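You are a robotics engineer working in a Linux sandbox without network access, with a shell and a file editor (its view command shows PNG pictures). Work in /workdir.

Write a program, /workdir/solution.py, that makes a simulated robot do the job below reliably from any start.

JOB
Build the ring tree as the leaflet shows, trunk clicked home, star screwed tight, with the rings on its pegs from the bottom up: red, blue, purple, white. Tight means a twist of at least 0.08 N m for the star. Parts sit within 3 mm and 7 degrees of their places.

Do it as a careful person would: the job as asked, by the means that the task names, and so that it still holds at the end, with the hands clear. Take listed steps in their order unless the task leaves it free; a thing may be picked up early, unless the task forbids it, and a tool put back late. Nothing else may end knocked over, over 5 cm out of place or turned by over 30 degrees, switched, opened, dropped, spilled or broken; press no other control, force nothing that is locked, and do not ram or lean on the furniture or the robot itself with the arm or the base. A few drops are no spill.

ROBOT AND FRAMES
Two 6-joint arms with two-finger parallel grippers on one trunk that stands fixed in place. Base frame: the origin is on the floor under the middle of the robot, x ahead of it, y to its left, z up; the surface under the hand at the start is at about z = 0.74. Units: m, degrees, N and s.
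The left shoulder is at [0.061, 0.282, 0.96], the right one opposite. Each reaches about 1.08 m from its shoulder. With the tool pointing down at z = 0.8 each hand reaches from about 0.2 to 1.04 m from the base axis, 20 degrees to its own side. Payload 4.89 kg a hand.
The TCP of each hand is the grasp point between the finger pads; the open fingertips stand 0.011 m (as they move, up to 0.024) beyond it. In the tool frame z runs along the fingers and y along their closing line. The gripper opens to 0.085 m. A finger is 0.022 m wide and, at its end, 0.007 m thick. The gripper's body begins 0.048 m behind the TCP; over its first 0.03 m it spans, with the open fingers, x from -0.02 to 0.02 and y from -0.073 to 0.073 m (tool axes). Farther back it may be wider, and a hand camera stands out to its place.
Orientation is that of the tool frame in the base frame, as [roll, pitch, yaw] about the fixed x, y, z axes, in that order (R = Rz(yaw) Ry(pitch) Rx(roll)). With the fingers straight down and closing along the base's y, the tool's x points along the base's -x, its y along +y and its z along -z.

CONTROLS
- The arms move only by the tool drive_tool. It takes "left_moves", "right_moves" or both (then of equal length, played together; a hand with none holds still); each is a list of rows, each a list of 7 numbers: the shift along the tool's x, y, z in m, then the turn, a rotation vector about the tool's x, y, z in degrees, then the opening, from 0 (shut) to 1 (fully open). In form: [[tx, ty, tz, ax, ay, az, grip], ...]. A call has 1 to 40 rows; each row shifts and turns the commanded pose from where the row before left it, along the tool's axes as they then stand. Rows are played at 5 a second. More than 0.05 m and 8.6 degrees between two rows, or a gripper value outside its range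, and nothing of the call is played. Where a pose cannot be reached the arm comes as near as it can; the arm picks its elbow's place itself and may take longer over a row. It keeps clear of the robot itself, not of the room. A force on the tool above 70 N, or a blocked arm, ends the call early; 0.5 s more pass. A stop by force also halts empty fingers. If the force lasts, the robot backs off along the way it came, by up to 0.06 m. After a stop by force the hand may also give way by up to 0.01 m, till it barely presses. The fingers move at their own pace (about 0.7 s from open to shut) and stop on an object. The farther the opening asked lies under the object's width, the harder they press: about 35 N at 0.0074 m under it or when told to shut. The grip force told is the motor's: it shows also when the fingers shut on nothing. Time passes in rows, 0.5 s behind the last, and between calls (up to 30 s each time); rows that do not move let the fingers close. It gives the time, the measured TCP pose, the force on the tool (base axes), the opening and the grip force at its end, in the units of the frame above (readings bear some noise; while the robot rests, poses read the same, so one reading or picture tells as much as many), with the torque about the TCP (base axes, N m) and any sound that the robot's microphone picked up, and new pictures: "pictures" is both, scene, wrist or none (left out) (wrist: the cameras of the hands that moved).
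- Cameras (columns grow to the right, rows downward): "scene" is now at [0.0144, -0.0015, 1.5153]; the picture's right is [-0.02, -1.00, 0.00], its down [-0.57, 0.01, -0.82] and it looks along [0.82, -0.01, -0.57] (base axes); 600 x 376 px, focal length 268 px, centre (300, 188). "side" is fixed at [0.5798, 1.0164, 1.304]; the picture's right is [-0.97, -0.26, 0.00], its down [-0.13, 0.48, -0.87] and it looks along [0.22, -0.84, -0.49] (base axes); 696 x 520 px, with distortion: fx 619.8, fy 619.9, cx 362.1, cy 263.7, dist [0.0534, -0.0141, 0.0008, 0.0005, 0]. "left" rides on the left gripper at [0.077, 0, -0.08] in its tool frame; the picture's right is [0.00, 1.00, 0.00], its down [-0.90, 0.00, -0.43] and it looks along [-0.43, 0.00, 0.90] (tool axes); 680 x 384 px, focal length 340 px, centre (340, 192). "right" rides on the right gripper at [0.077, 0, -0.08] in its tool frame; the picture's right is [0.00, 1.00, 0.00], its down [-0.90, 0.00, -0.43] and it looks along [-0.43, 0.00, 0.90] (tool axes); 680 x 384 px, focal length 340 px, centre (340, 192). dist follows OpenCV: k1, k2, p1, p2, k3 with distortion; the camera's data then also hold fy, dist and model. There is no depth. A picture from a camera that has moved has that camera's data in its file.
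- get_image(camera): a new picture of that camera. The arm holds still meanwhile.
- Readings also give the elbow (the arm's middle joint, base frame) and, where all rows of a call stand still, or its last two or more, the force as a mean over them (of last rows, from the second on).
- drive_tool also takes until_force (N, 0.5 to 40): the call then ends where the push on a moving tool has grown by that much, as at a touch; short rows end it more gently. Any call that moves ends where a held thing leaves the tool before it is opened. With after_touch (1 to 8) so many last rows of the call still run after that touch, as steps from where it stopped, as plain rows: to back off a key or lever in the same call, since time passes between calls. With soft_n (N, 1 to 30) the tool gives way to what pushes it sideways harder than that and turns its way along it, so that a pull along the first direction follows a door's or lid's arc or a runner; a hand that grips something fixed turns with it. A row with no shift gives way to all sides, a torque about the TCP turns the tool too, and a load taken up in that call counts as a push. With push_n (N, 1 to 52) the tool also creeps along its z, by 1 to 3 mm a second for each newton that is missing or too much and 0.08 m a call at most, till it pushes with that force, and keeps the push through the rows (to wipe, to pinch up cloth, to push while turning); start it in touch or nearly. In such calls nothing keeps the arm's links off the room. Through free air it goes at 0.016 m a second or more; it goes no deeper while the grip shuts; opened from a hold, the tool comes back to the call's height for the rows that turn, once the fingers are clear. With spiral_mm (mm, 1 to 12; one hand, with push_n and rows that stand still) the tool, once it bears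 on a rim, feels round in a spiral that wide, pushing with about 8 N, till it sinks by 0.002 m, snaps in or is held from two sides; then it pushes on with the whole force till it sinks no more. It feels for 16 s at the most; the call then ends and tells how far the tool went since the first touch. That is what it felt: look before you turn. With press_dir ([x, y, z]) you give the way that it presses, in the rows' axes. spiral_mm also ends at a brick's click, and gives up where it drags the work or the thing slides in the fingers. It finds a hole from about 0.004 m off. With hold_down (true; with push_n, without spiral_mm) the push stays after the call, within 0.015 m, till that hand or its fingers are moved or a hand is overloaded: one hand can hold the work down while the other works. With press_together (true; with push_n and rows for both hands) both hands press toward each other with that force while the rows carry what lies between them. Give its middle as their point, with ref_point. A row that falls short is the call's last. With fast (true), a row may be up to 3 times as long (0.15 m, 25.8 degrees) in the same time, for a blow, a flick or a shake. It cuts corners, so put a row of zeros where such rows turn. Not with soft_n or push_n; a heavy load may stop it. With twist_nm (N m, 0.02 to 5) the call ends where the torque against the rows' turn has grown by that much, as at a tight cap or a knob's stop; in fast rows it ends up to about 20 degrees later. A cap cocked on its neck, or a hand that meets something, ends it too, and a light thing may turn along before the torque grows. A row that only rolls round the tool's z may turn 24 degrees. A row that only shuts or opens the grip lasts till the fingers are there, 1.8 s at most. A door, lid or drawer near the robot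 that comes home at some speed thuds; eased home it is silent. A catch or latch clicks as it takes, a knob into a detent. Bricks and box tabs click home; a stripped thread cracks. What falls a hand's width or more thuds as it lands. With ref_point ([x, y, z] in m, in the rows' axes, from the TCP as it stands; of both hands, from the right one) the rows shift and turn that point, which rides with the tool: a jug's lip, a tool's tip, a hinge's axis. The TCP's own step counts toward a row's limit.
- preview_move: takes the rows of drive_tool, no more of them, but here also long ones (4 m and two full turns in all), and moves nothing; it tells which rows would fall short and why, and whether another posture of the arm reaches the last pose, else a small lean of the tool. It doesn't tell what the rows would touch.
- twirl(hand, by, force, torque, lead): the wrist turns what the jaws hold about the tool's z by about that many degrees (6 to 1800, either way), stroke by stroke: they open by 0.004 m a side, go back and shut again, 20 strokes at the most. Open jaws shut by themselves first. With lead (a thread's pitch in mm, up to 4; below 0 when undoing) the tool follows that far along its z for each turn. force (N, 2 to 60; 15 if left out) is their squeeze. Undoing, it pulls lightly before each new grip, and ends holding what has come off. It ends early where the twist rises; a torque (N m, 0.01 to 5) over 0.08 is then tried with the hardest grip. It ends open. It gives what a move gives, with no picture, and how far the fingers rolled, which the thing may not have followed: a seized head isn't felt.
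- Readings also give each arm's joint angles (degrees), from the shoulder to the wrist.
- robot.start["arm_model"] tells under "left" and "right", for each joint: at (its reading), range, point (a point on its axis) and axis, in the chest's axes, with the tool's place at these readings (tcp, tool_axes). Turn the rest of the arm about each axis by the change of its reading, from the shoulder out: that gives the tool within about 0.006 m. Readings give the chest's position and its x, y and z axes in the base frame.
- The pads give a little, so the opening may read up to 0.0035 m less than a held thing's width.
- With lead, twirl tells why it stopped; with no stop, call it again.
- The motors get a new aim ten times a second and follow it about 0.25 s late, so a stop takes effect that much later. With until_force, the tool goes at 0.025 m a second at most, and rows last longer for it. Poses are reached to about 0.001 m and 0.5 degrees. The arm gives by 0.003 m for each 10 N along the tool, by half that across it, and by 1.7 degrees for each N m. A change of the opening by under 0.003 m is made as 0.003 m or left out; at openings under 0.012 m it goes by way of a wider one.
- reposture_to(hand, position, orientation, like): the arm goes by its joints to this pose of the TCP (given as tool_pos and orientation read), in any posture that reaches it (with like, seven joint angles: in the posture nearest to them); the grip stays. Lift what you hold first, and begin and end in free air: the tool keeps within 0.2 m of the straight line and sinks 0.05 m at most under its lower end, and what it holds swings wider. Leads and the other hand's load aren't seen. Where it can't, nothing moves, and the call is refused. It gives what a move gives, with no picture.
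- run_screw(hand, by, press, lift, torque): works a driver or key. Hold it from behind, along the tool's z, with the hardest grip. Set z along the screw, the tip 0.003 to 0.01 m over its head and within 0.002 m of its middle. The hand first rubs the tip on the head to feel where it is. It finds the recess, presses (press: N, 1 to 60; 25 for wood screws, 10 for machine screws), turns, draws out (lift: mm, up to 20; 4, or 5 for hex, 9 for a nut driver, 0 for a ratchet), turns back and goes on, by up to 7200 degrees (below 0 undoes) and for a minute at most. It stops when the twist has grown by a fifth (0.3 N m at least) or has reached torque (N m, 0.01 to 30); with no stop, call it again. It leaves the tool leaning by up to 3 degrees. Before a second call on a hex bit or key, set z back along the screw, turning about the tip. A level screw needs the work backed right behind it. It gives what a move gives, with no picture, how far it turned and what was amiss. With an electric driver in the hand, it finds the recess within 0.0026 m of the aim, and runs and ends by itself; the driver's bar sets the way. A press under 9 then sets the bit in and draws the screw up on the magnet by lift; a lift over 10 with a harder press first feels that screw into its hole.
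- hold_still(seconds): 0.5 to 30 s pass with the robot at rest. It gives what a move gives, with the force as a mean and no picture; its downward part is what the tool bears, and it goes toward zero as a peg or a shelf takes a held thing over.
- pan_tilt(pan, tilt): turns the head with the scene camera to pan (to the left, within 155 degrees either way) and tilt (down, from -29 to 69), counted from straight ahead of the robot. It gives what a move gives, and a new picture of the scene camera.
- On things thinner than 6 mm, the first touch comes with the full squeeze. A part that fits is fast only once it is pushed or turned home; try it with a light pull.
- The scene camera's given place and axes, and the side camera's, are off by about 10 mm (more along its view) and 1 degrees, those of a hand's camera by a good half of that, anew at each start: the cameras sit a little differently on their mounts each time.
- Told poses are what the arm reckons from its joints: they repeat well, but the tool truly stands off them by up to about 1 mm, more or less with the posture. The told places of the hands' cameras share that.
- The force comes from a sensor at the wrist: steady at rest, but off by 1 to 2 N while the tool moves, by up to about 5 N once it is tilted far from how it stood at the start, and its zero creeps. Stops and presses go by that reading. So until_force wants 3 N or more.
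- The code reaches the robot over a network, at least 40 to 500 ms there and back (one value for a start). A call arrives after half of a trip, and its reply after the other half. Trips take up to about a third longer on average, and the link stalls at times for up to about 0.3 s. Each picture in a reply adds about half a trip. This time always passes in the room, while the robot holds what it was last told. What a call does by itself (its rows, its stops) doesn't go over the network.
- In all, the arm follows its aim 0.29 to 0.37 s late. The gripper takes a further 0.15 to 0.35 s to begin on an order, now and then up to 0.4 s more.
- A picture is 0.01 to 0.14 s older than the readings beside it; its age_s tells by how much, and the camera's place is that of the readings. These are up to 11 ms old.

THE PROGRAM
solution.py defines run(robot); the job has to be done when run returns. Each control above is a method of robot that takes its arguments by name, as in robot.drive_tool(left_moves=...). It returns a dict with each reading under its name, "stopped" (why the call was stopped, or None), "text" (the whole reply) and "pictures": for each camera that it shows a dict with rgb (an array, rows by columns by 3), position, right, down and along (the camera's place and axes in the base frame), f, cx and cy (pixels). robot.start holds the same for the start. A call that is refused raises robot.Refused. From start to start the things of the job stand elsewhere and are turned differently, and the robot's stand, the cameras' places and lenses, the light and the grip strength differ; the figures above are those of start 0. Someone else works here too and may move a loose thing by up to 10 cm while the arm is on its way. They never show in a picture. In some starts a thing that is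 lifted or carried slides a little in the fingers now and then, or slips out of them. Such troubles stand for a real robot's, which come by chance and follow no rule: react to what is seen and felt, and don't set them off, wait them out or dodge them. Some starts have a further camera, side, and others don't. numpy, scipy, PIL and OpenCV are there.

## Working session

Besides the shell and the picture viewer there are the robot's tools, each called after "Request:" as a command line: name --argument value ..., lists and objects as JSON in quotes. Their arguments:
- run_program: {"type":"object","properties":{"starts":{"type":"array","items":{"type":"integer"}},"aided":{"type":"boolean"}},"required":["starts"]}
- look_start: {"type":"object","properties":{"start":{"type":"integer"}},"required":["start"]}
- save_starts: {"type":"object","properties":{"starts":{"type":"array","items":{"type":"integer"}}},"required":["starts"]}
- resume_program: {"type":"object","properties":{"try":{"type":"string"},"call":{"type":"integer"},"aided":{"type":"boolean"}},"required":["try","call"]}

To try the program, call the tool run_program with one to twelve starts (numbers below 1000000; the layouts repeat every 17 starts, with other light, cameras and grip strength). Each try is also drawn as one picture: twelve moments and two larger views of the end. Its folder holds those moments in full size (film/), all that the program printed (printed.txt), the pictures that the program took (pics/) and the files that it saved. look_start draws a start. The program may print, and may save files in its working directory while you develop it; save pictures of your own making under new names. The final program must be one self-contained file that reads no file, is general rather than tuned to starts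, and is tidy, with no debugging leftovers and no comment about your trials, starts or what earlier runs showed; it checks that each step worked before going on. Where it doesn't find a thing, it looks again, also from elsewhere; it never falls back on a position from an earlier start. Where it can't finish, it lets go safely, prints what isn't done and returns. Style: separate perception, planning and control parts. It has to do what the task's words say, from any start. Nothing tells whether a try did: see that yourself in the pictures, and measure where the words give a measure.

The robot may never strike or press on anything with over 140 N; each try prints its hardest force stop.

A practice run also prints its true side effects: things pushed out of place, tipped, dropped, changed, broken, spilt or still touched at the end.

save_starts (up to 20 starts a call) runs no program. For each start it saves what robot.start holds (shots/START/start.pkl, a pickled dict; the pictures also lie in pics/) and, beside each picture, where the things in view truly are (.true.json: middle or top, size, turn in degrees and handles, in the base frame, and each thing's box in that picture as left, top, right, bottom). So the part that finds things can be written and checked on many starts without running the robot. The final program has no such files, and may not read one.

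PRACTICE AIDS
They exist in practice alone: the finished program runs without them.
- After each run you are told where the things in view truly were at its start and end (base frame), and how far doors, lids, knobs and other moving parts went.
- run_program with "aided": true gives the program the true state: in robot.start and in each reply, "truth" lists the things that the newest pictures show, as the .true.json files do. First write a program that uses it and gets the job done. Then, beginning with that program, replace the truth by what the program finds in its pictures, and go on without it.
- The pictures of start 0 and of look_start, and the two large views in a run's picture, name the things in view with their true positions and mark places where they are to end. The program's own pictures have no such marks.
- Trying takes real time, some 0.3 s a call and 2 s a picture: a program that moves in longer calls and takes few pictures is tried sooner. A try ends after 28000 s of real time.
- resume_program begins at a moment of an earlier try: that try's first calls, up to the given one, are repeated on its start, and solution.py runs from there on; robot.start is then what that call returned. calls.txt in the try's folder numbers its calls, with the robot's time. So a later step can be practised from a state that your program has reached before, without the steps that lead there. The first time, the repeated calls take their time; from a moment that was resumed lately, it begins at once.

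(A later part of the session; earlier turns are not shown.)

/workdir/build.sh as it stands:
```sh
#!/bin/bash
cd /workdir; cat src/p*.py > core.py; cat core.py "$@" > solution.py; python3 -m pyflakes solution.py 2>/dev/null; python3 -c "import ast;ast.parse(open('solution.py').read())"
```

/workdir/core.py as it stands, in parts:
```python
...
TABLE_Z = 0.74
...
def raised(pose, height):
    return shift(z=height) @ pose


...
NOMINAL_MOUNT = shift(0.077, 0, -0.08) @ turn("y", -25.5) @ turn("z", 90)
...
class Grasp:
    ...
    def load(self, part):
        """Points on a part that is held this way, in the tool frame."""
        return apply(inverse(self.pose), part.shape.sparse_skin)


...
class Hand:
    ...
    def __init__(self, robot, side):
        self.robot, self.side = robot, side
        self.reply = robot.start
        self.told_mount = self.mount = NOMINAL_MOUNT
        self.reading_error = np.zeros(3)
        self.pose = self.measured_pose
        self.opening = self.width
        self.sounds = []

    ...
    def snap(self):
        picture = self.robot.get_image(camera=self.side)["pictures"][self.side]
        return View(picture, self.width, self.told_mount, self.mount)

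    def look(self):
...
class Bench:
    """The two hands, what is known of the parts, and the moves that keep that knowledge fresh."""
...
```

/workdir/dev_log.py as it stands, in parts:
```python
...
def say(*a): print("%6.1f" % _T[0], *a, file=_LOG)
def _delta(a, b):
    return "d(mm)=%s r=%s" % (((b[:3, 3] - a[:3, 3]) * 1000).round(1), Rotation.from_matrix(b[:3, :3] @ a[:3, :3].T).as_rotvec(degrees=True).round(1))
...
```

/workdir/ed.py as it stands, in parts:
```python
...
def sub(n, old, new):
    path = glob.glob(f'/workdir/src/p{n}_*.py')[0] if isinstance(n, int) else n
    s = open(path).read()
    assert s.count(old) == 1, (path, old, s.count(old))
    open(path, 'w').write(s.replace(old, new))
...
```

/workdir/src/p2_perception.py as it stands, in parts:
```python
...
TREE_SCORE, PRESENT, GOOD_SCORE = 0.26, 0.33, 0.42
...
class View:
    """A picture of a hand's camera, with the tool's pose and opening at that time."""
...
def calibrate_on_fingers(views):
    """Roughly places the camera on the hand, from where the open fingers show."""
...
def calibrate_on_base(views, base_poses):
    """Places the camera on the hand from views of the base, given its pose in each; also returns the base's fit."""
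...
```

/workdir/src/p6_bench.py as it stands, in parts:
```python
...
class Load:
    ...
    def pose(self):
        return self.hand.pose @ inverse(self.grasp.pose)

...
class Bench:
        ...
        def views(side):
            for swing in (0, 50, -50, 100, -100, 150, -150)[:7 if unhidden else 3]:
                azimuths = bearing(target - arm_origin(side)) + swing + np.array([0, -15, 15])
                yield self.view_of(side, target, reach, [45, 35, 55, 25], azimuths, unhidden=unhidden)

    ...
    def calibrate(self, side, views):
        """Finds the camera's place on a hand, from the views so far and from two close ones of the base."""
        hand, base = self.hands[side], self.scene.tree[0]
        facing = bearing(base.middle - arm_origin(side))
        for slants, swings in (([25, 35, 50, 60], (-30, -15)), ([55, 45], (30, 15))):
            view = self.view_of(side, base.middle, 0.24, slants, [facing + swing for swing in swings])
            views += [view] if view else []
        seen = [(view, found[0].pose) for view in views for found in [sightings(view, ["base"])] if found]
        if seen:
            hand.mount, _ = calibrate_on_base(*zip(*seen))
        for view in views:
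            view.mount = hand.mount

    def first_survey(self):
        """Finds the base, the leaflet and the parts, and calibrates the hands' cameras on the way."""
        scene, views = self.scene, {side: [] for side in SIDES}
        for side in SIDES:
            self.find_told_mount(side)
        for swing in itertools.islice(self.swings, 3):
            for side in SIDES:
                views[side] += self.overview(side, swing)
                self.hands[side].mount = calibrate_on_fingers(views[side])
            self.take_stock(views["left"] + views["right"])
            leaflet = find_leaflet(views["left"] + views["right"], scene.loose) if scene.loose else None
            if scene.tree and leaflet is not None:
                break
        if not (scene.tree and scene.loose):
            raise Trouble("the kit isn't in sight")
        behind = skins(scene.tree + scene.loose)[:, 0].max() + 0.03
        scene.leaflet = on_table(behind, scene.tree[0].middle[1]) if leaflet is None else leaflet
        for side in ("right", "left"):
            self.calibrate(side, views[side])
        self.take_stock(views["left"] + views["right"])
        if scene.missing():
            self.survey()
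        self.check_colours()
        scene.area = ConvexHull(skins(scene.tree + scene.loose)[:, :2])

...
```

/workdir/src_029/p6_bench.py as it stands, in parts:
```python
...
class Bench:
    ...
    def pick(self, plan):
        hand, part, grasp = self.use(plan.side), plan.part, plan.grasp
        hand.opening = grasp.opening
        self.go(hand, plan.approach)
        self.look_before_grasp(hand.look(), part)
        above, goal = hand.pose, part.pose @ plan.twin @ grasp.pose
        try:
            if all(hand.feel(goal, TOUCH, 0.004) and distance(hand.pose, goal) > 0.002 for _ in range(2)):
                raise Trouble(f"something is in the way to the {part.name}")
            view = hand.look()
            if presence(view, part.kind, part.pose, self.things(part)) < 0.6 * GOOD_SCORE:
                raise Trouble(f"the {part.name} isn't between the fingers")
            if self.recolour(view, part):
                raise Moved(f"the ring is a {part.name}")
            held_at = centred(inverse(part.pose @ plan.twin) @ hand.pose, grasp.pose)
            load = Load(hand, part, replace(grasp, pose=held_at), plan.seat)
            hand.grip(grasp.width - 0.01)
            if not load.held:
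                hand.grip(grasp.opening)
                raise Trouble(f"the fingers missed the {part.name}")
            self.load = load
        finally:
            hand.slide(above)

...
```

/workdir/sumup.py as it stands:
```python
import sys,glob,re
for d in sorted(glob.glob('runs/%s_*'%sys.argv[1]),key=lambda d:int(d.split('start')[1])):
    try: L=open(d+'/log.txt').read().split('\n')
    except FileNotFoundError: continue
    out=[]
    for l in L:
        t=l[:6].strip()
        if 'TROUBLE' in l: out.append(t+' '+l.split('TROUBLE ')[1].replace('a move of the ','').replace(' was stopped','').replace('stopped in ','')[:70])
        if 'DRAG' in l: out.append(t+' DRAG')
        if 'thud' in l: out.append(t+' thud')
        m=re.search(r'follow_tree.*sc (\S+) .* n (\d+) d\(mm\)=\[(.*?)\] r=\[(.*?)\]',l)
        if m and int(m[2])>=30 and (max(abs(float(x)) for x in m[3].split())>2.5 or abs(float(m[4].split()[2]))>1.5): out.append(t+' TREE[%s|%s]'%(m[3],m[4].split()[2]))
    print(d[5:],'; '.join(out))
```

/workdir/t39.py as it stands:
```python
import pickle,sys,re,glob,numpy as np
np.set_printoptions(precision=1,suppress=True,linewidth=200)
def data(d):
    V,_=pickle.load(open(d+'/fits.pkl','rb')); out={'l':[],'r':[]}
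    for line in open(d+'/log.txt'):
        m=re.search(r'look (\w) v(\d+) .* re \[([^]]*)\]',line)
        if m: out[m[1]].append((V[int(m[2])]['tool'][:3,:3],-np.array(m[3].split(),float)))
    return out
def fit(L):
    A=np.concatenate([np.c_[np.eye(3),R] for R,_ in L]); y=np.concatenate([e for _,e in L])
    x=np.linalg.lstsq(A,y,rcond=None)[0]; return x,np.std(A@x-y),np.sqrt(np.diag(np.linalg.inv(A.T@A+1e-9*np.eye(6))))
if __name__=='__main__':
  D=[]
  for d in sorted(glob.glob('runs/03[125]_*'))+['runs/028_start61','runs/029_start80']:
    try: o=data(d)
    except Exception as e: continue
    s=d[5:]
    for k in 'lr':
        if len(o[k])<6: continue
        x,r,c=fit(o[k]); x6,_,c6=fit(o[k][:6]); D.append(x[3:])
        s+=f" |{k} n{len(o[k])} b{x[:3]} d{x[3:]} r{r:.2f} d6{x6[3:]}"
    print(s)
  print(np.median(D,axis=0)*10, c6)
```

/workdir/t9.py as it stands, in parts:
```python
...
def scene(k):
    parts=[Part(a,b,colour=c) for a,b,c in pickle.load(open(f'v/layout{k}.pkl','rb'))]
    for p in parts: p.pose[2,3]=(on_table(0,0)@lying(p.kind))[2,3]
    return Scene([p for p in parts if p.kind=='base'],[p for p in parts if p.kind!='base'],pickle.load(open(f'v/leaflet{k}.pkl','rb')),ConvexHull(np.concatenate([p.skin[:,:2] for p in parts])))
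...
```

```bash
cd /workdir && cat > /tmp/e1.py <<'EOF'
from ed import *
P6='/workdir/src/p6_bench.py'
sub(2,"< 0.6 * GOOD_SCORE\n\n\ndef name_colours","< 0.4 * GOOD_SCORE\n\n\ndef name_colours")
sub(P6,"""                self.hands[side].mount = calibrate_on_fingers(views[side])
""","""                if views[side]:
                    self.hands[side].mount = calibrate_on_fingers(views[side])
""")
sub(P6,'''        """Finds the camera's place on a hand, from the views so far and from two close ones of the base."""
        hand, base = self.hands[side], self.scene.tree[0]
''','''        """Finds a camera's place on its hand, and the hand's true height, from these views and two more of the base."""
        hand, base = self.hands[side], self.scene.tree[0]
''')
sub(P6,"""        if seen:
            hand.mount, _ = calibrate_on_base(*zip(*seen))
        for view in views:
            view.mount = hand.mount
""","""        if seen:
            hand.mount, fit = calibrate_on_base(*zip(*seen))
            error = np.clip(0.8 * (fit.pose[2, 3] - TABLE_Z), -0.003, 0.003) if fit.good else 0.0
            hand.height_error += error
            for view in views:
                view.tool, view.mount = raised(view.tool, -error), hand.mount
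""")
sub(5,"""        self.reading_error = np.zeros(3)
""","""        self.reading_error, self.height_error = np.zeros(3), 0.0
""")
sub(5,"""        return View(picture, self.width, self.told_mount, self.mount)
""","""        view = View(picture, self.width, self.told_mount, self.mount)
        view.tool = raised(view.tool, -self.height_error)
        return view
""")
EOF
cp -r src src_035; PYTHONPATH=. python3 /tmp/e1.py; sed -n 120,200p dev_log.py; python3 - <<'EOF'
import numpy as np,glob
Z=np.concatenate([np.load(f) for f in glob.glob('/tmp/z_*.npy')])
print(Z.shape)
for k in (0,.5,.6,.8,1.0): 
    e=Z[:,3]-k*Z[:,2]; print(k,e.mean().round(2),e.std().round(2),np.percentile(e,[1,99]).round(1))
EOF
```

```text
def run(robot):
    t0 = _time.process_time()
    try:
        _run(robot)
    except Exception:
        say(_tb.format_exc()); print("CRASH")
    say("END cpu %.0f calls %d" % (_time.process_time() - t0, _CALLS[0]))
    _save()
(321, 4)
0 0.72 0.99 [-1.5  3.4]
0.5 0.79 0.78 [-0.9  2.6]
0.6 0.8 0.76 [-0.8  2.5]
0.8 0.83 0.73 [-0.7  2.4]
1.0 0.85 0.74 [-0.8  2.5]
```

```bash
cd /workdir && cat >> dev_log.py <<'EOF'
_calibrate = Bench.calibrate
def _calibrate2(self, side, views):
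    _calibrate(self, side, views); h = self.hands[side]
    say("CALIB", side, "told", ((h.told_mount - NOMINAL_MOUNT)[:3, 3] * 1000).round(1), "mount", _delta(NOMINAL_MOUNT, h.mount), "height %.1f" % (h.height_error * 1000))
Bench.calibrate = _calibrate2
EOF
./build.sh dev_log.py; awk 'length>120' core.py; grep -oE "^(def|class) \w+" core.py | sort | uniq -d; python3 -c "import ast;ast.parse(open('solution.py').read())"
```

```text
(no output)
```

Request:
run_program --starts '[119,128]'

```text
start 119: the program ran to its end; ended at 1392 s after 561 calls; force stops 0; side effects: none; picture: runs/037_start119/film.png
truly, at the start (base frame, m): tree base middle [0.78, 0.178, 0.765], turned -85.0 degrees; wooden bead middle [0.911, 0.078, 0.753], turned -81.0 degrees; longest bough middle [0.747, 0.473, 0.757], turned 63.0 degrees; red ring middle [0.845, -0.06, 0.745], turned 49.0 degrees; red ring middle [0.834, 0.014, 0.745], turned -19.0 degrees; wooden bead middle [0.741, -0.111, 0.753], turned -74.0 degrees; long bough middle [0.94, 0.244, 0.757], turned 62.0 degrees; blue ring middle [0.649, 0.047, 0.745], turned 132.0 degrees; blue ring middle [0.923, -0.11, 0.745], turned -24.0 degrees; wooden bead middle [0.657, 0.146, 0.753], turned 13.0 degrees; medium bough middle [0.607, 0.441, 0.757], turned -108.0 degrees; purple ring middle [0.593, 0.113, 0.745], turned 79.0 degrees; purple ring middle [0.701, -0.312, 0.745], turned -128.0 degrees; wooden bead middle [0.751, -0.041, 0.753], turned 137.0 degrees; short bough middle [0.892, 0.45, 0.757], turned 104.0 degrees; white ring middle [0.805, -0.112, 0.745], turned -6.0 degrees
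truly, at the end (base frame, m): tree base middle [0.78, 0.178, 0.765], turned -85.0 degrees; wooden bead middle [0.78, 0.177, 0.841], turned -99.0 degrees; longest bough middle [0.78, 0.178, 0.833], turned -85.0 degrees; red ring middle [0.789, 0.081, 0.833], turned 55.0 degrees; red ring middle [0.771, 0.275, 0.833], turned -77.0 degrees; wooden bead middle [0.779, 0.178, 0.917], turned -55.0 degrees; long bough middle [0.78, 0.178, 0.871], turned 6.0 degrees; blue ring middle [0.704, 0.17, 0.871], turned 137.0 degrees; blue ring middle [0.858, 0.186, 0.871], turned -106.0 degrees; wooden bead middle [0.779, 0.178, 0.803], turned 17.0 degrees; medium bough middle [0.78, 0.178, 0.909], turned 96.0 degrees; purple ring middle [0.786, 0.12, 0.909], turned 36.0 degrees; purple ring middle [0.775, 0.235, 0.909], turned -115.0 degrees; wooden bead middle [0.779, 0.178, 0.879], turned 149.0 degrees; short bough middle [0.78, 0.178, 0.947], turned -175.0 degrees; white ring middle [0.743, 0.174, 0.947], turned 14.0 degrees
The ring tree is built, its trunk clicked home and its star tight.

start 128: the program ran to its end; ended at 1294 s after 531 calls; force stops 0; side effects: none; picture: runs/037_start128/film.png
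truly, at the start (base frame, m): tree base middle [0.656, 0.22, 0.765], turned -158.0 degrees; wooden bead middle [0.889, 0.307, 0.753], turned -17.0 degrees; longest bough middle [1.013, 0.524, 0.757], turned -94.0 degrees; red ring middle [0.743, -0.041, 0.745], turned 10.0 degrees; red ring middle [0.919, -0.128, 0.745], turned 18.0 degrees; wooden bead middle [0.936, 0.068, 0.753], turned 142.0 degrees; long bough middle [0.947, 0.392, 0.757], turned -88.0 degrees; blue ring middle [0.807, 0.054, 0.745], turned -175.0 degrees; blue ring middle [0.833, 0.198, 0.745], turned -111.0 degrees; wooden bead middle [0.989, 0.043, 0.753], turned 180.0 degrees; medium bough middle [0.82, 0.546, 0.757], turned -28.0 degrees; purple ring middle [0.979, 0.142, 0.745], turned 161.0 degrees; purple ring middle [0.82, 0.13, 0.745], turned 163.0 degrees; wooden bead middle [0.914, -0.053, 0.753], turned 34.0 degrees; short bough middle [0.663, 0.404, 0.757], turned -57.0 degrees; white ring middle [0.882, 0.069, 0.745], turned 138.0 degrees
truly, at the end (base frame, m): tree base middle [0.656, 0.22, 0.765], turned -158.0 degrees; wooden bead middle [0.655, 0.219, 0.803], turned -9.0 degrees; longest bough middle [0.656, 0.22, 0.833], turned -69.0 degrees; red ring middle [0.622, 0.311, 0.833], turned 51.0 degrees; red ring middle [0.691, 0.129, 0.833], turned 36.0 degrees; wooden bead middle [0.655, 0.22, 0.841], turned 160.0 degrees; long bough middle [0.655, 0.22, 0.871], turned 21.0 degrees; blue ring middle [0.73, 0.248, 0.871], turned -100.0 degrees; blue ring middle [0.582, 0.193, 0.871], turned 131.0 degrees; wooden bead middle [0.655, 0.221, 0.917], turned -144.0 degrees; medium bough middle [0.656, 0.22, 0.909], turned -69.0 degrees; purple ring middle [0.634, 0.275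, 0.909], turned 172.0 degrees; purple ring middle [0.677, 0.167, 0.909], turned 140.0 degrees; wooden bead middle [0.656, 0.22, 0.879], turned 59.0 degrees; short bough middle [0.656, 0.221, 0.947], turned 21.0 degrees; white ring middle [0.691, 0.234, 0.947], turned 159.0 degrees
The ring tree is built, its trunk clicked home and its star tight.
```

```bash
cd /workdir && python3 sumup.py 037; grep -h CALIB runs/037_*/log.txt; python3 t39.py runs/037_start119 runs/037_start128 2>&1 | tail -5
```

```text
037_start119 
037_start128 
  73.9 CALIB right told [-6.7  0.  13.9] mount d(mm)=[  4.2   0.6 -13.3] r=[-0.1 -0.4 -0.4] height 0.9
  89.2 CALIB left told [0.1 0.  0.3] mount d(mm)=[ 8.3  2.8 -8. ] r=[ 0.1 -0.2 -0.1] height -0.1
  72.4 CALIB right told [0.2 0.  0.2] mount d(mm)=[-1.  -0.5  3. ] r=[-0.1 -0.  -0. ] height 0.7
  85.4 CALIB left told [-0.  -0.2 -0. ] mount d(mm)=[-0.2 -4.4  5.2] r=[0.6 0.3 0.2] height -0.3
035_start126 |l n99 b[-0.3 -0.7 -0.3] d[0.2 0.1 0.1] r0.18 d6[ 0.3  0.4 -0.7] |r n36 b[-0.8  0.5  0.4] d[0.2 0.  0.1] r0.16 d6[ 0.2 -0.  -0.1]
035_start127 |l n142 b[ 0.2  0.7 -0.4] d[ 0.2 -0.   0.1] r0.17 d6[ 0.3 -0.1  0.1] |r n55 b[ 1.  -0.6  0.5] d[0.2 0.1 0.1] r0.15 d6[0.4 0.2 0.8]
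028_start61 |l n83 b[ 0.1 -0.7 -0.2] d[ 0.3 -0.   0.1] r0.17 d6[ 0.2 -0.1  0.3] |r n78 b[-0.9 -0.1  0.6] d[2.3 0.  1.1] r0.17 d6[ 2.3 -0.3  0.7]
029_start80 |l n89 b[-0.2 -0.6 -0.4] d[1.3 0.  0.5] r0.16 d6[ 1.2 -0.3 -0.2] |r n86 b[-0.9  0.5  0.6] d[0.2 0.1 0. ] r0.16 d6[-0.1 -0.1 -0.5]
[2.4 0.1 0.8] [1.3 1.5 3.8 1.6 1.5 3.7]
```

View /workdir/runs/037_start119/film.png

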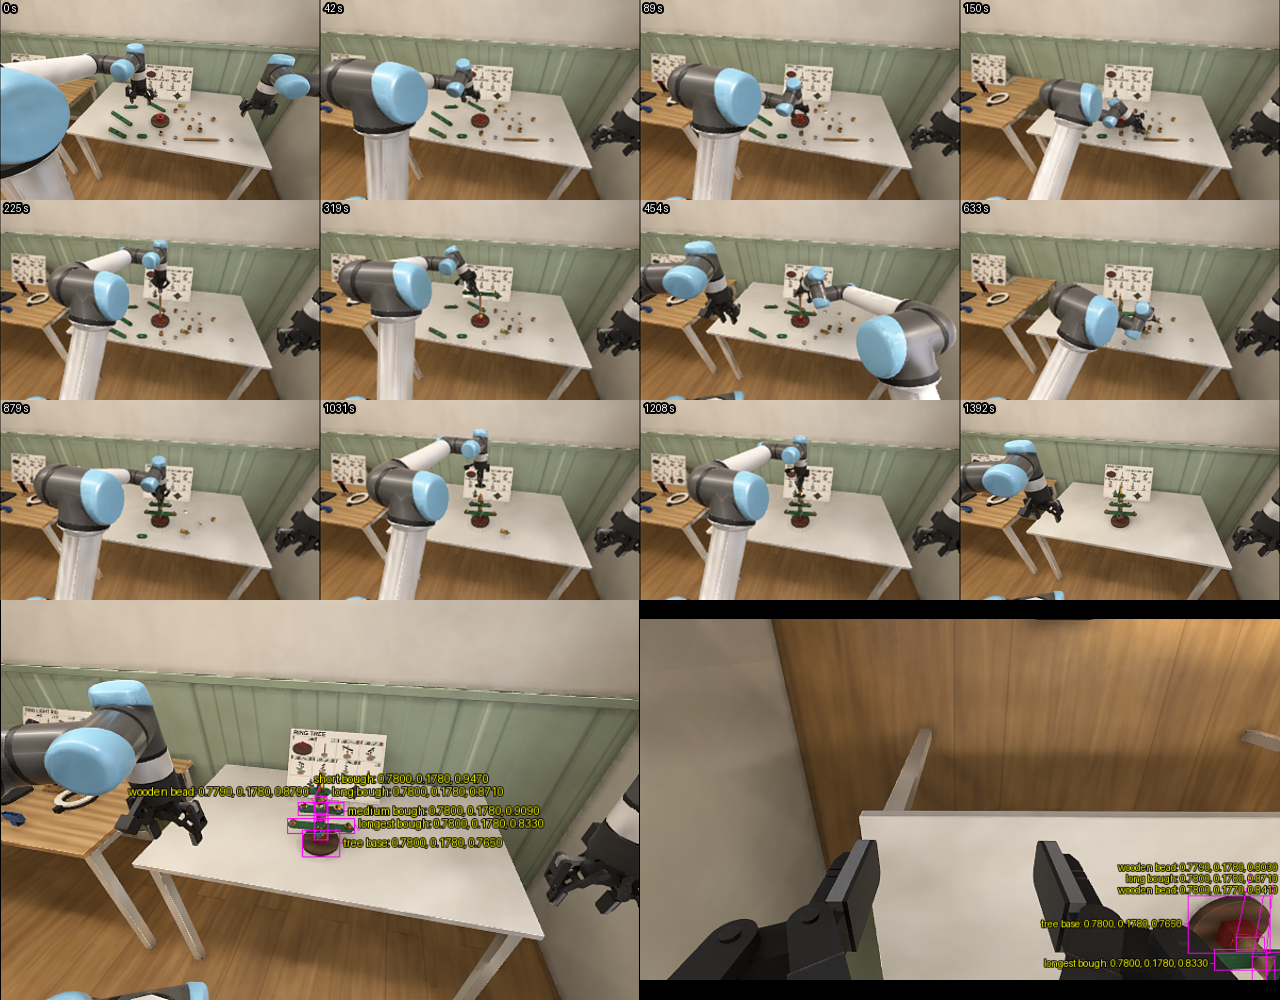

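```bash
cd /workdir && cat src/p3_planning.py
```

```text
# ======================================================================================
# 3. Planning
# ======================================================================================

# ---- the arms

SIDES = {"left": 1, "right": -1}
UPPER_ARM, FOREARM, WRIST_OFFSET, WRIST_DROP, HAND_LENGTH = 0.425, 0.392, 0.134, 0.1, 0.242
JOINTS_LOW = np.array([-100, -60, 16, -55, 22, -168])
JOINTS_HIGH = np.array([100, 100, 155, 262, 142, 168])
LINK_RADII = np.array([0.06, 0.06, 0.048, 0.045, 0.045, 0.042])


def arm_origin(side):
    return np.array([0.06, 0.42 * SIDES[side], 0.96])


def arm_at(side, joints):
    """The tool's pose for these joint angles, and the two ends of each link."""
    sign = SIDES[side]
    swing, shoulder, elbow, pitch, yaw, roll = np.radians(joints)
    ahead = np.array([math.cos(swing), -sign * math.sin(swing), 0])
    inward = sign * np.array([ahead[1], -ahead[0], 0])
    slope = shoulder + elbow - pitch
    drop = math.cos(slope) * ahead - math.sin(slope) * UP
    fingers = (-math.sin(slope) * ahead - math.cos(slope) * UP) * math.sin(yaw) + inward * math.cos(yaw)
    x_axis = -drop * math.cos(roll) + sign * np.cross(fingers, drop) * math.sin(roll)
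    origin = arm_origin(side)
    at_elbow = origin + UPPER_ARM * (math.sin(shoulder) * ahead + math.cos(shoulder) * UP)
    wrist_1 = at_elbow + FOREARM * (math.sin(shoulder + elbow) * ahead + math.cos(shoulder + elbow) * UP)
    wrist_2 = wrist_1 + WRIST_OFFSET * inward
    wrist_3 = wrist_2 + WRIST_DROP * drop
    links = [(origin + 0.138 * inward, at_elbow + 0.138 * inward), (at_elbow + 0.16 * inward, at_elbow - 0.02 * inward),
             (at_elbow, wrist_1), (wrist_1 - 0.03 * inward, wrist_2), (wrist_2 - 0.03 * drop, wrist_3),
             (wrist_3 - 0.03 * fingers, wrist_3 + 0.11 * fingers)]
    tool = make_pose(wrist_3 + HAND_LENGTH * fingers, np.c_[x_axis, np.cross(fingers, x_axis), fingers])
    return tool, np.array(links)


def joints_for(side, tool, leeway=0.0):
    """The joint angles that bring the tool there, or None. Leeway lets them come nearer to their limits."""
    sign, fingers = SIDES[side], tool[:3, 2]
    reach = tool[:3, 3] - HAND_LENGTH * fingers - arm_origin(side)
    heading = math.atan2(reach[1], reach[0]) + sign * math.asin(min(1.0, WRIST_OFFSET / math.hypot(*reach[:2])))
    ahead = np.array([math.cos(heading), math.sin(heading), 0])
    slope = math.atan2(-fingers @ ahead, -fingers[2])
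    drop = math.cos(slope) * ahead - math.sin(slope) * UP
    out, up = (reach - WRIST_DROP * drop) @ ahead, reach[2] - WRIST_DROP * drop[2]
    cosine = (out ** 2 + up ** 2 - UPPER_ARM ** 2 - FOREARM ** 2) / (2 * UPPER_ARM * FOREARM)
    if abs(cosine) > 1:
        return None
    elbow = math.acos(cosine)
    shoulder = math.atan2(out, up) - math.atan2(FOREARM * math.sin(elbow), UPPER_ARM + FOREARM * cosine)
    yaw = math.acos(min(1.0, max(-1.0, sign * (fingers[0] * ahead[1] - fingers[1] * ahead[0]))))
    roll = math.atan2(-sign * tool[:3, 1] @ drop, -tool[:3, 0] @ drop)
    joints = np.degrees([-sign * heading, shoulder, elbow, shoulder + elbow - slope, yaw, roll])
    return joints if np.all((joints > JOINTS_LOW - leeway) & (joints < JOINTS_HIGH + leeway)) else None


def reaches_over(side, point):
    """Whether the tool gets to a point with its fingers straight down."""
    return joints_for(side, shift(*point) @ aim(bearing(point - arm_origin(side)), 0)) is not None


def strain(joints):
    """A cost for postures near a stretched elbow, a straight wrist or the end of the roll."""
    return float(ramp(joints[2], 40, 16) + ramp(abs(joints[4] - 90), 40, 68) + ramp(abs(joints[5]), 130, 168)
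                 + abs(joints[5]) / 600)


def between(start, end, share):
    """A pose on the straight line from start to end."""
    swing = Rotation.from_matrix(start[:3, :3].T @ end[:3, :3]).as_rotvec()
    return make_pose(start[:3, 3] + share * (end[:3, 3] - start[:3, 3]),
                     start[:3, :3] @ Rotation.from_rotvec(share * swing).as_matrix())


# ---- clearance

GRAZING, TIGHT, ROOMY, AMPLE = 0.001, 0.003, 0.012, 0.03
LEEWAY = 6.0
FINGER_BOXES = 4


@cache
def hand_boxes(opening):
    """Middles, half sizes and corners of the boxes that make up the hand."""
    boxes = np.array(finger_boxes(opening) + BODY_BOXES)
    corners = np.concatenate([list(itertools.product(*box.T)) for box in boxes])
    return boxes.mean(axis=1), (boxes[:, 1] - boxes[:, 0]) / 2, corners


def gap_to_hand(points, opening, first_box=0):
    """The least distance from points in the tool frame to the hand."""
    middles, halves, corners = hand_boxes(round(opening, 3))
    points = points[np.all((points > corners.min(axis=0) - AMPLE) & (points < corners.max(axis=0) + AMPLE), axis=1)]
    outside = np.maximum(np.abs(points[:, None] - middles[first_box:]) - halves[first_box:], 0)
    return math.sqrt(np.einsum("ijk,ijk->ij", outside, outside).min(initial=AMPLE ** 2))


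def gap_to_links(points, radii, links, link_radii):
    along = links[:, 1] - links[:, 0]
    offsets = points[:, None] - links[:, 0]
    shares = np.clip(np.einsum("ijk,jk->ij", offsets, along) / np.sum(along ** 2, axis=1), 0, 1)
    gaps = np.linalg.norm(offsets - shares[..., None] * along, axis=2) - link_radii - np.reshape(radii, (-1, 1))
    return gaps.min(initial=AMPLE)


class Space:
    """The room that one arm has, among the parts, the table, the leaflet and the other arm."""

    def __init__(self, side, points, leaflet, other_joints=None, floor=TABLE_Z):
        self.side, self.floor, self.walls = side, floor, ROOM_Y
        self.to_leaflet = inverse(leaflet @ turn("y", LEAFLET_LEAN))
        self.points = np.concatenate([points, np.zeros((1, 3))])
        self.index = cKDTree(self.points)
        self.coarse = thinned(self.points, 0.012)
        self.other, self.other_radii = np.zeros((0, 3)), np.zeros(0)
        if other_joints is not None:
            links, radii = self._with_hand(*arm_at(other_side(side), other_joints))
            shares = np.linspace(0, 1, 9)[:, None, None]
            self.other = (links[:, 0] + shares * (links[:, 1] - links[:, 0])).reshape(-1, 3)
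            self.other_radii = np.tile(radii, len(shares)) + 0.015

    @staticmethod
    def _with_hand(tool, links):
        hand = apply(tool, [(0.02, 0, -0.09), (0, 0, -0.05)])
        return np.concatenate([links, hand[None]]), np.r_[LINK_RADII, 0.085]

    def _gap_to_room(self, points, radii=0.0):
        """The gap to the walls and to the leaflet, which leans back behind the parts."""
        local = apply(self.to_leaflet, points)
        leaflet = np.maximum(-local[:, 0], np.abs(local[:, 1]) - LEAFLET_WIDTH / 2 - 0.025) - 0.004
        walls = np.minimum(points[:, 1] - self.walls[0], self.walls[1] - points[:, 1])
        return np.min(np.minimum(leaflet, walls) - radii)

    def make_room_for(self, joints):
        """Takes the walls to stand farther out, if the arm is already past where they were supposed."""
        ys, margin = arm_at(self.side, joints)[1][2:, :, 1], LINK_RADII[2] + TIGHT
        self.walls = min(self.walls[0], ys.min() - margin), max(self.walls[1], ys.max() + margin)

    def gap(self, joints, opening, load=None, low=False):
        """The least gap round the arm, the hand and its load (points in the tool frame), up to AMPLE.

        With low, the fingers may come down to the table.
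        """
        tool, links = arm_at(self.side, joints)
        corners = apply(tool, hand_boxes(round(opening, 3))[2])
        ends, radii = links[2:].reshape(-1, 3), np.repeat(LINK_RADII[2:], 2)
        near = self.points[self.index.query_ball_point(apply(tool, (0.02, 0, -0.05)), 0.15)]
        gaps = [gap_to_hand(apply(inverse(tool), near), opening),
                gap_to_links(self.coarse, 0.006, links[2:], LINK_RADII[2:]),
                gap_to_links(self.other, self.other_radii, *self._with_hand(tool, links)),
                self._gap_to_room(corners), self._gap_to_room(ends, radii),
                np.min(ends[:, 2] - radii) - self.floor - 0.01,
                corners[8 * FINGER_BOXES:, 2].min() - self.floor - 0.003,
                AMPLE if low and corners[:, 2].min() > self.floor + 0.0005 else corners[:, 2].min() - self.floor]
        if load is not None:
            points = apply(tool, load)
            gaps += [self.index.query(points, distance_upper_bound=AMPLE + 0.002)[0].min() - 0.002,
                     points[:, 2].min() - self.floor, self._gap_to_room(points),
                     np.min(np.linalg.norm(points[::8, None] - self.other, axis=2) - self.other_radii, initial=AMPLE),
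                     gap_to_links(points, 0.0, links[:5], LINK_RADII[:5])]
        return float(min(gaps))

    def gap_at(self, tool, opening, load=None, leeway=0.0):
        joints = joints_for(self.side, tool, leeway)
        return -1.0 if joints is None else self.gap(joints, opening, load)

    def gap_along(self, start, end, opening, leeway=0.0, least=TIGHT):
        """The narrowest gap on a straight line, or the first under the least; negative if the arm can't follow."""
        narrowest, previous = AMPLE, None
        for share in np.linspace(0, 1, 2 + int(distance(start, end) / 0.012)):
            joints = joints_for(self.side, between(start, end, share), leeway)
            if joints is None or (previous is not None and np.abs(joints - previous).max() > 30):
                return -1.0
            narrowest, previous = min(narrowest, self.gap(joints, opening, low=True)), joints
            if narrowest < least:
                break
        return narrowest

    def _draws_clear(self, load, start, end):
        """Whether a load comes no nearer to what it lay beside, and is clear of everything from half way on."""
        gaps = [self.index.query(apply(between(start, end, share), load), distance_upper_bound=ROOMY)[0].min() - 0.002
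                for share in np.linspace(0, 1, 11)]
        return min(gaps[:5]) > min(gaps[0] - 0.002, TIGHT) and min(gaps[5:]) > TIGHT

    def way_out(self, tool, opening, leeway=0.0, least=TIGHT, load=None, lengths=(0.07,)):
        """A pose up or back from the tool's, with room to shut the fingers, and the gap on the way there; or None."""
        directions = (UP, UP - tool[:3, 2], -tool[:3, 2])[2 * (abs(tool[2, 1]) > 0.3):]
        for length, direction in itertools.product(lengths, directions):
            end = shift(*(length * unit(direction))) @ tool
            if (self.gap_at(end, opening, load, leeway) >= ROOMY and self.gap_at(end, 0.0, leeway=leeway) >= ROOMY
                    and (load is None or self._draws_clear(load, tool, end))):
                gap = self.gap_along(tool, end, opening, leeway, least)
                if gap >= least:
                    return end, gap
        return None

    def sees(self, eye, target):
        """Whether nothing stands in the line of sight, but for what is right at the target."""
        line = target + np.arange(0.025, np.linalg.norm(eye - target), 0.004)[:, None] * unit(eye - target)
        return self.index.query(line)[0].min() > 0.01

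    # ---- routes through free air

    def _travel(self, a, b):
        """About how far the fastest point of the hand goes between two postures."""
        return float(np.linalg.norm(np.radians(a - b) * (0.8, 0.8, 0.5, 0.3, 0.3, 0.15)))

    def _passable(self, a, b, opening, load, needed):
        length, gone = self._travel(a, b), 0.004
        while gone < length:
            joints = a + gone / length * (b - a)
            gap = self.gap(joints, opening, load)
            if gap < needed(joints):
                return False
            gone += max(0.004, gap / 2)
        return True

    def _waypoints(self, start, goal, tries):
        """Postures to route by: over, short of and behind both ends, then scattered ones between them."""
        ends = [arm_at(self.side, joints)[0] for joints in (start, goal)]
        ends.append(arm_at(self.side, (start + goal) / 2)[0])
        inward = [unit((arm_origin(self.side) - tool[:3, 3]) * (1, 1, 0)) for tool in ends]
        moves = [(0.05, 0), (0.12, 0.02), (0.2, 0.05), (0.3, 0.08), (0.03, 0.1), (0.15, 0.18), (0.3, 0.22)]
        poses = [shift(*(up * UP + back * toward)) @ tool for tool, toward in zip(ends, inward) for up, back in moves]
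        poses += [tool @ shift(z=-back) for tool in ends[:2] for back in (0.04, 0.09)]
        nodes = [joints for joints in (joints_for(self.side, pose) for pose in poses) if joints is not None]
        scatter = np.random.default_rng(tries)
        for _ in range(tries):
            joints = start + scatter.random(6) * (goal - start) + scatter.normal((0, -15, 0, 0, 0, 0), 18)
            nodes.append(np.clip(joints, JOINTS_LOW, JOINTS_HIGH))
        return nodes

    def route(self, start, goal, opening, load=None):
        """The postures to pass, in straight lines of the joints, from start to goal; or None.

        The gap may be narrow only near an end at which it is so, and has to widen from there.
        """
        self.make_room_for(start)
        ends = [(joints, 0.8 * max(0.0, self.gap(joints, opening, load))) for joints in (start, goal)]
        for tries, wide in ((0, 0.02), (0, 0.009), (60, 0.009)):
            def needed(joints):
                return min(wide, *(gap + 0.06 * self._travel(end, joints) for end, gap in ends))

            nodes = [start, goal] + [joints for joints in self._waypoints(start, goal, tries)
                                     if self.gap(joints, opening, load) >= 0.02]
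            queue, came_from = [(0.0, 0.0, 0, 0)], {}
            while queue and 1 not in came_from:
                _, cost, node, parent = heapq.heappop(queue)
                if node in came_from or not self._passable(nodes[parent], nodes[node], opening, load, needed):
                    continue
                came_from[node] = parent
                for following in set(range(len(nodes))) - set(came_from):
                    further = cost + self._travel(nodes[node], nodes[following]) + 0.05
                    heapq.heappush(queue, (further + self._travel(nodes[following], goal), further, following, node))
            if 1 in came_from:
                path = [1]
                while path[-1] != 0:
                    path.append(came_from[path[-1]])
                return [nodes[node] for node in reversed(path)]
        return None


def other_side(side):
    return "right" if side == "left" else "left"


def viewpoints(space, mount, target, reach, slants, azimuths, load=None):
    """Tool poses from which the camera sees the target from that far, slanted from the vertical; easiest first."""
    options = []
    for slant, azimuth, roll in itertools.product(slants, azimuths, (0, 180)):
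        camera = shift(*target) @ aim(azimuth, slant, roll) @ turn("z", 90) @ shift(z=-reach)
        tool = camera @ inverse(mount)
        joints = joints_for(space.side, tool)
        if joints is not None and space.gap(joints, FULL_OPENING, load) >= AMPLE - 1e-6:
            options.append((strain(joints) + abs(180 - lean(tool)) / 90 + 0.1 * slants.index(slant), tool))
    return [tool for _, tool in sorted(options, key=lambda option: option[0])]
```

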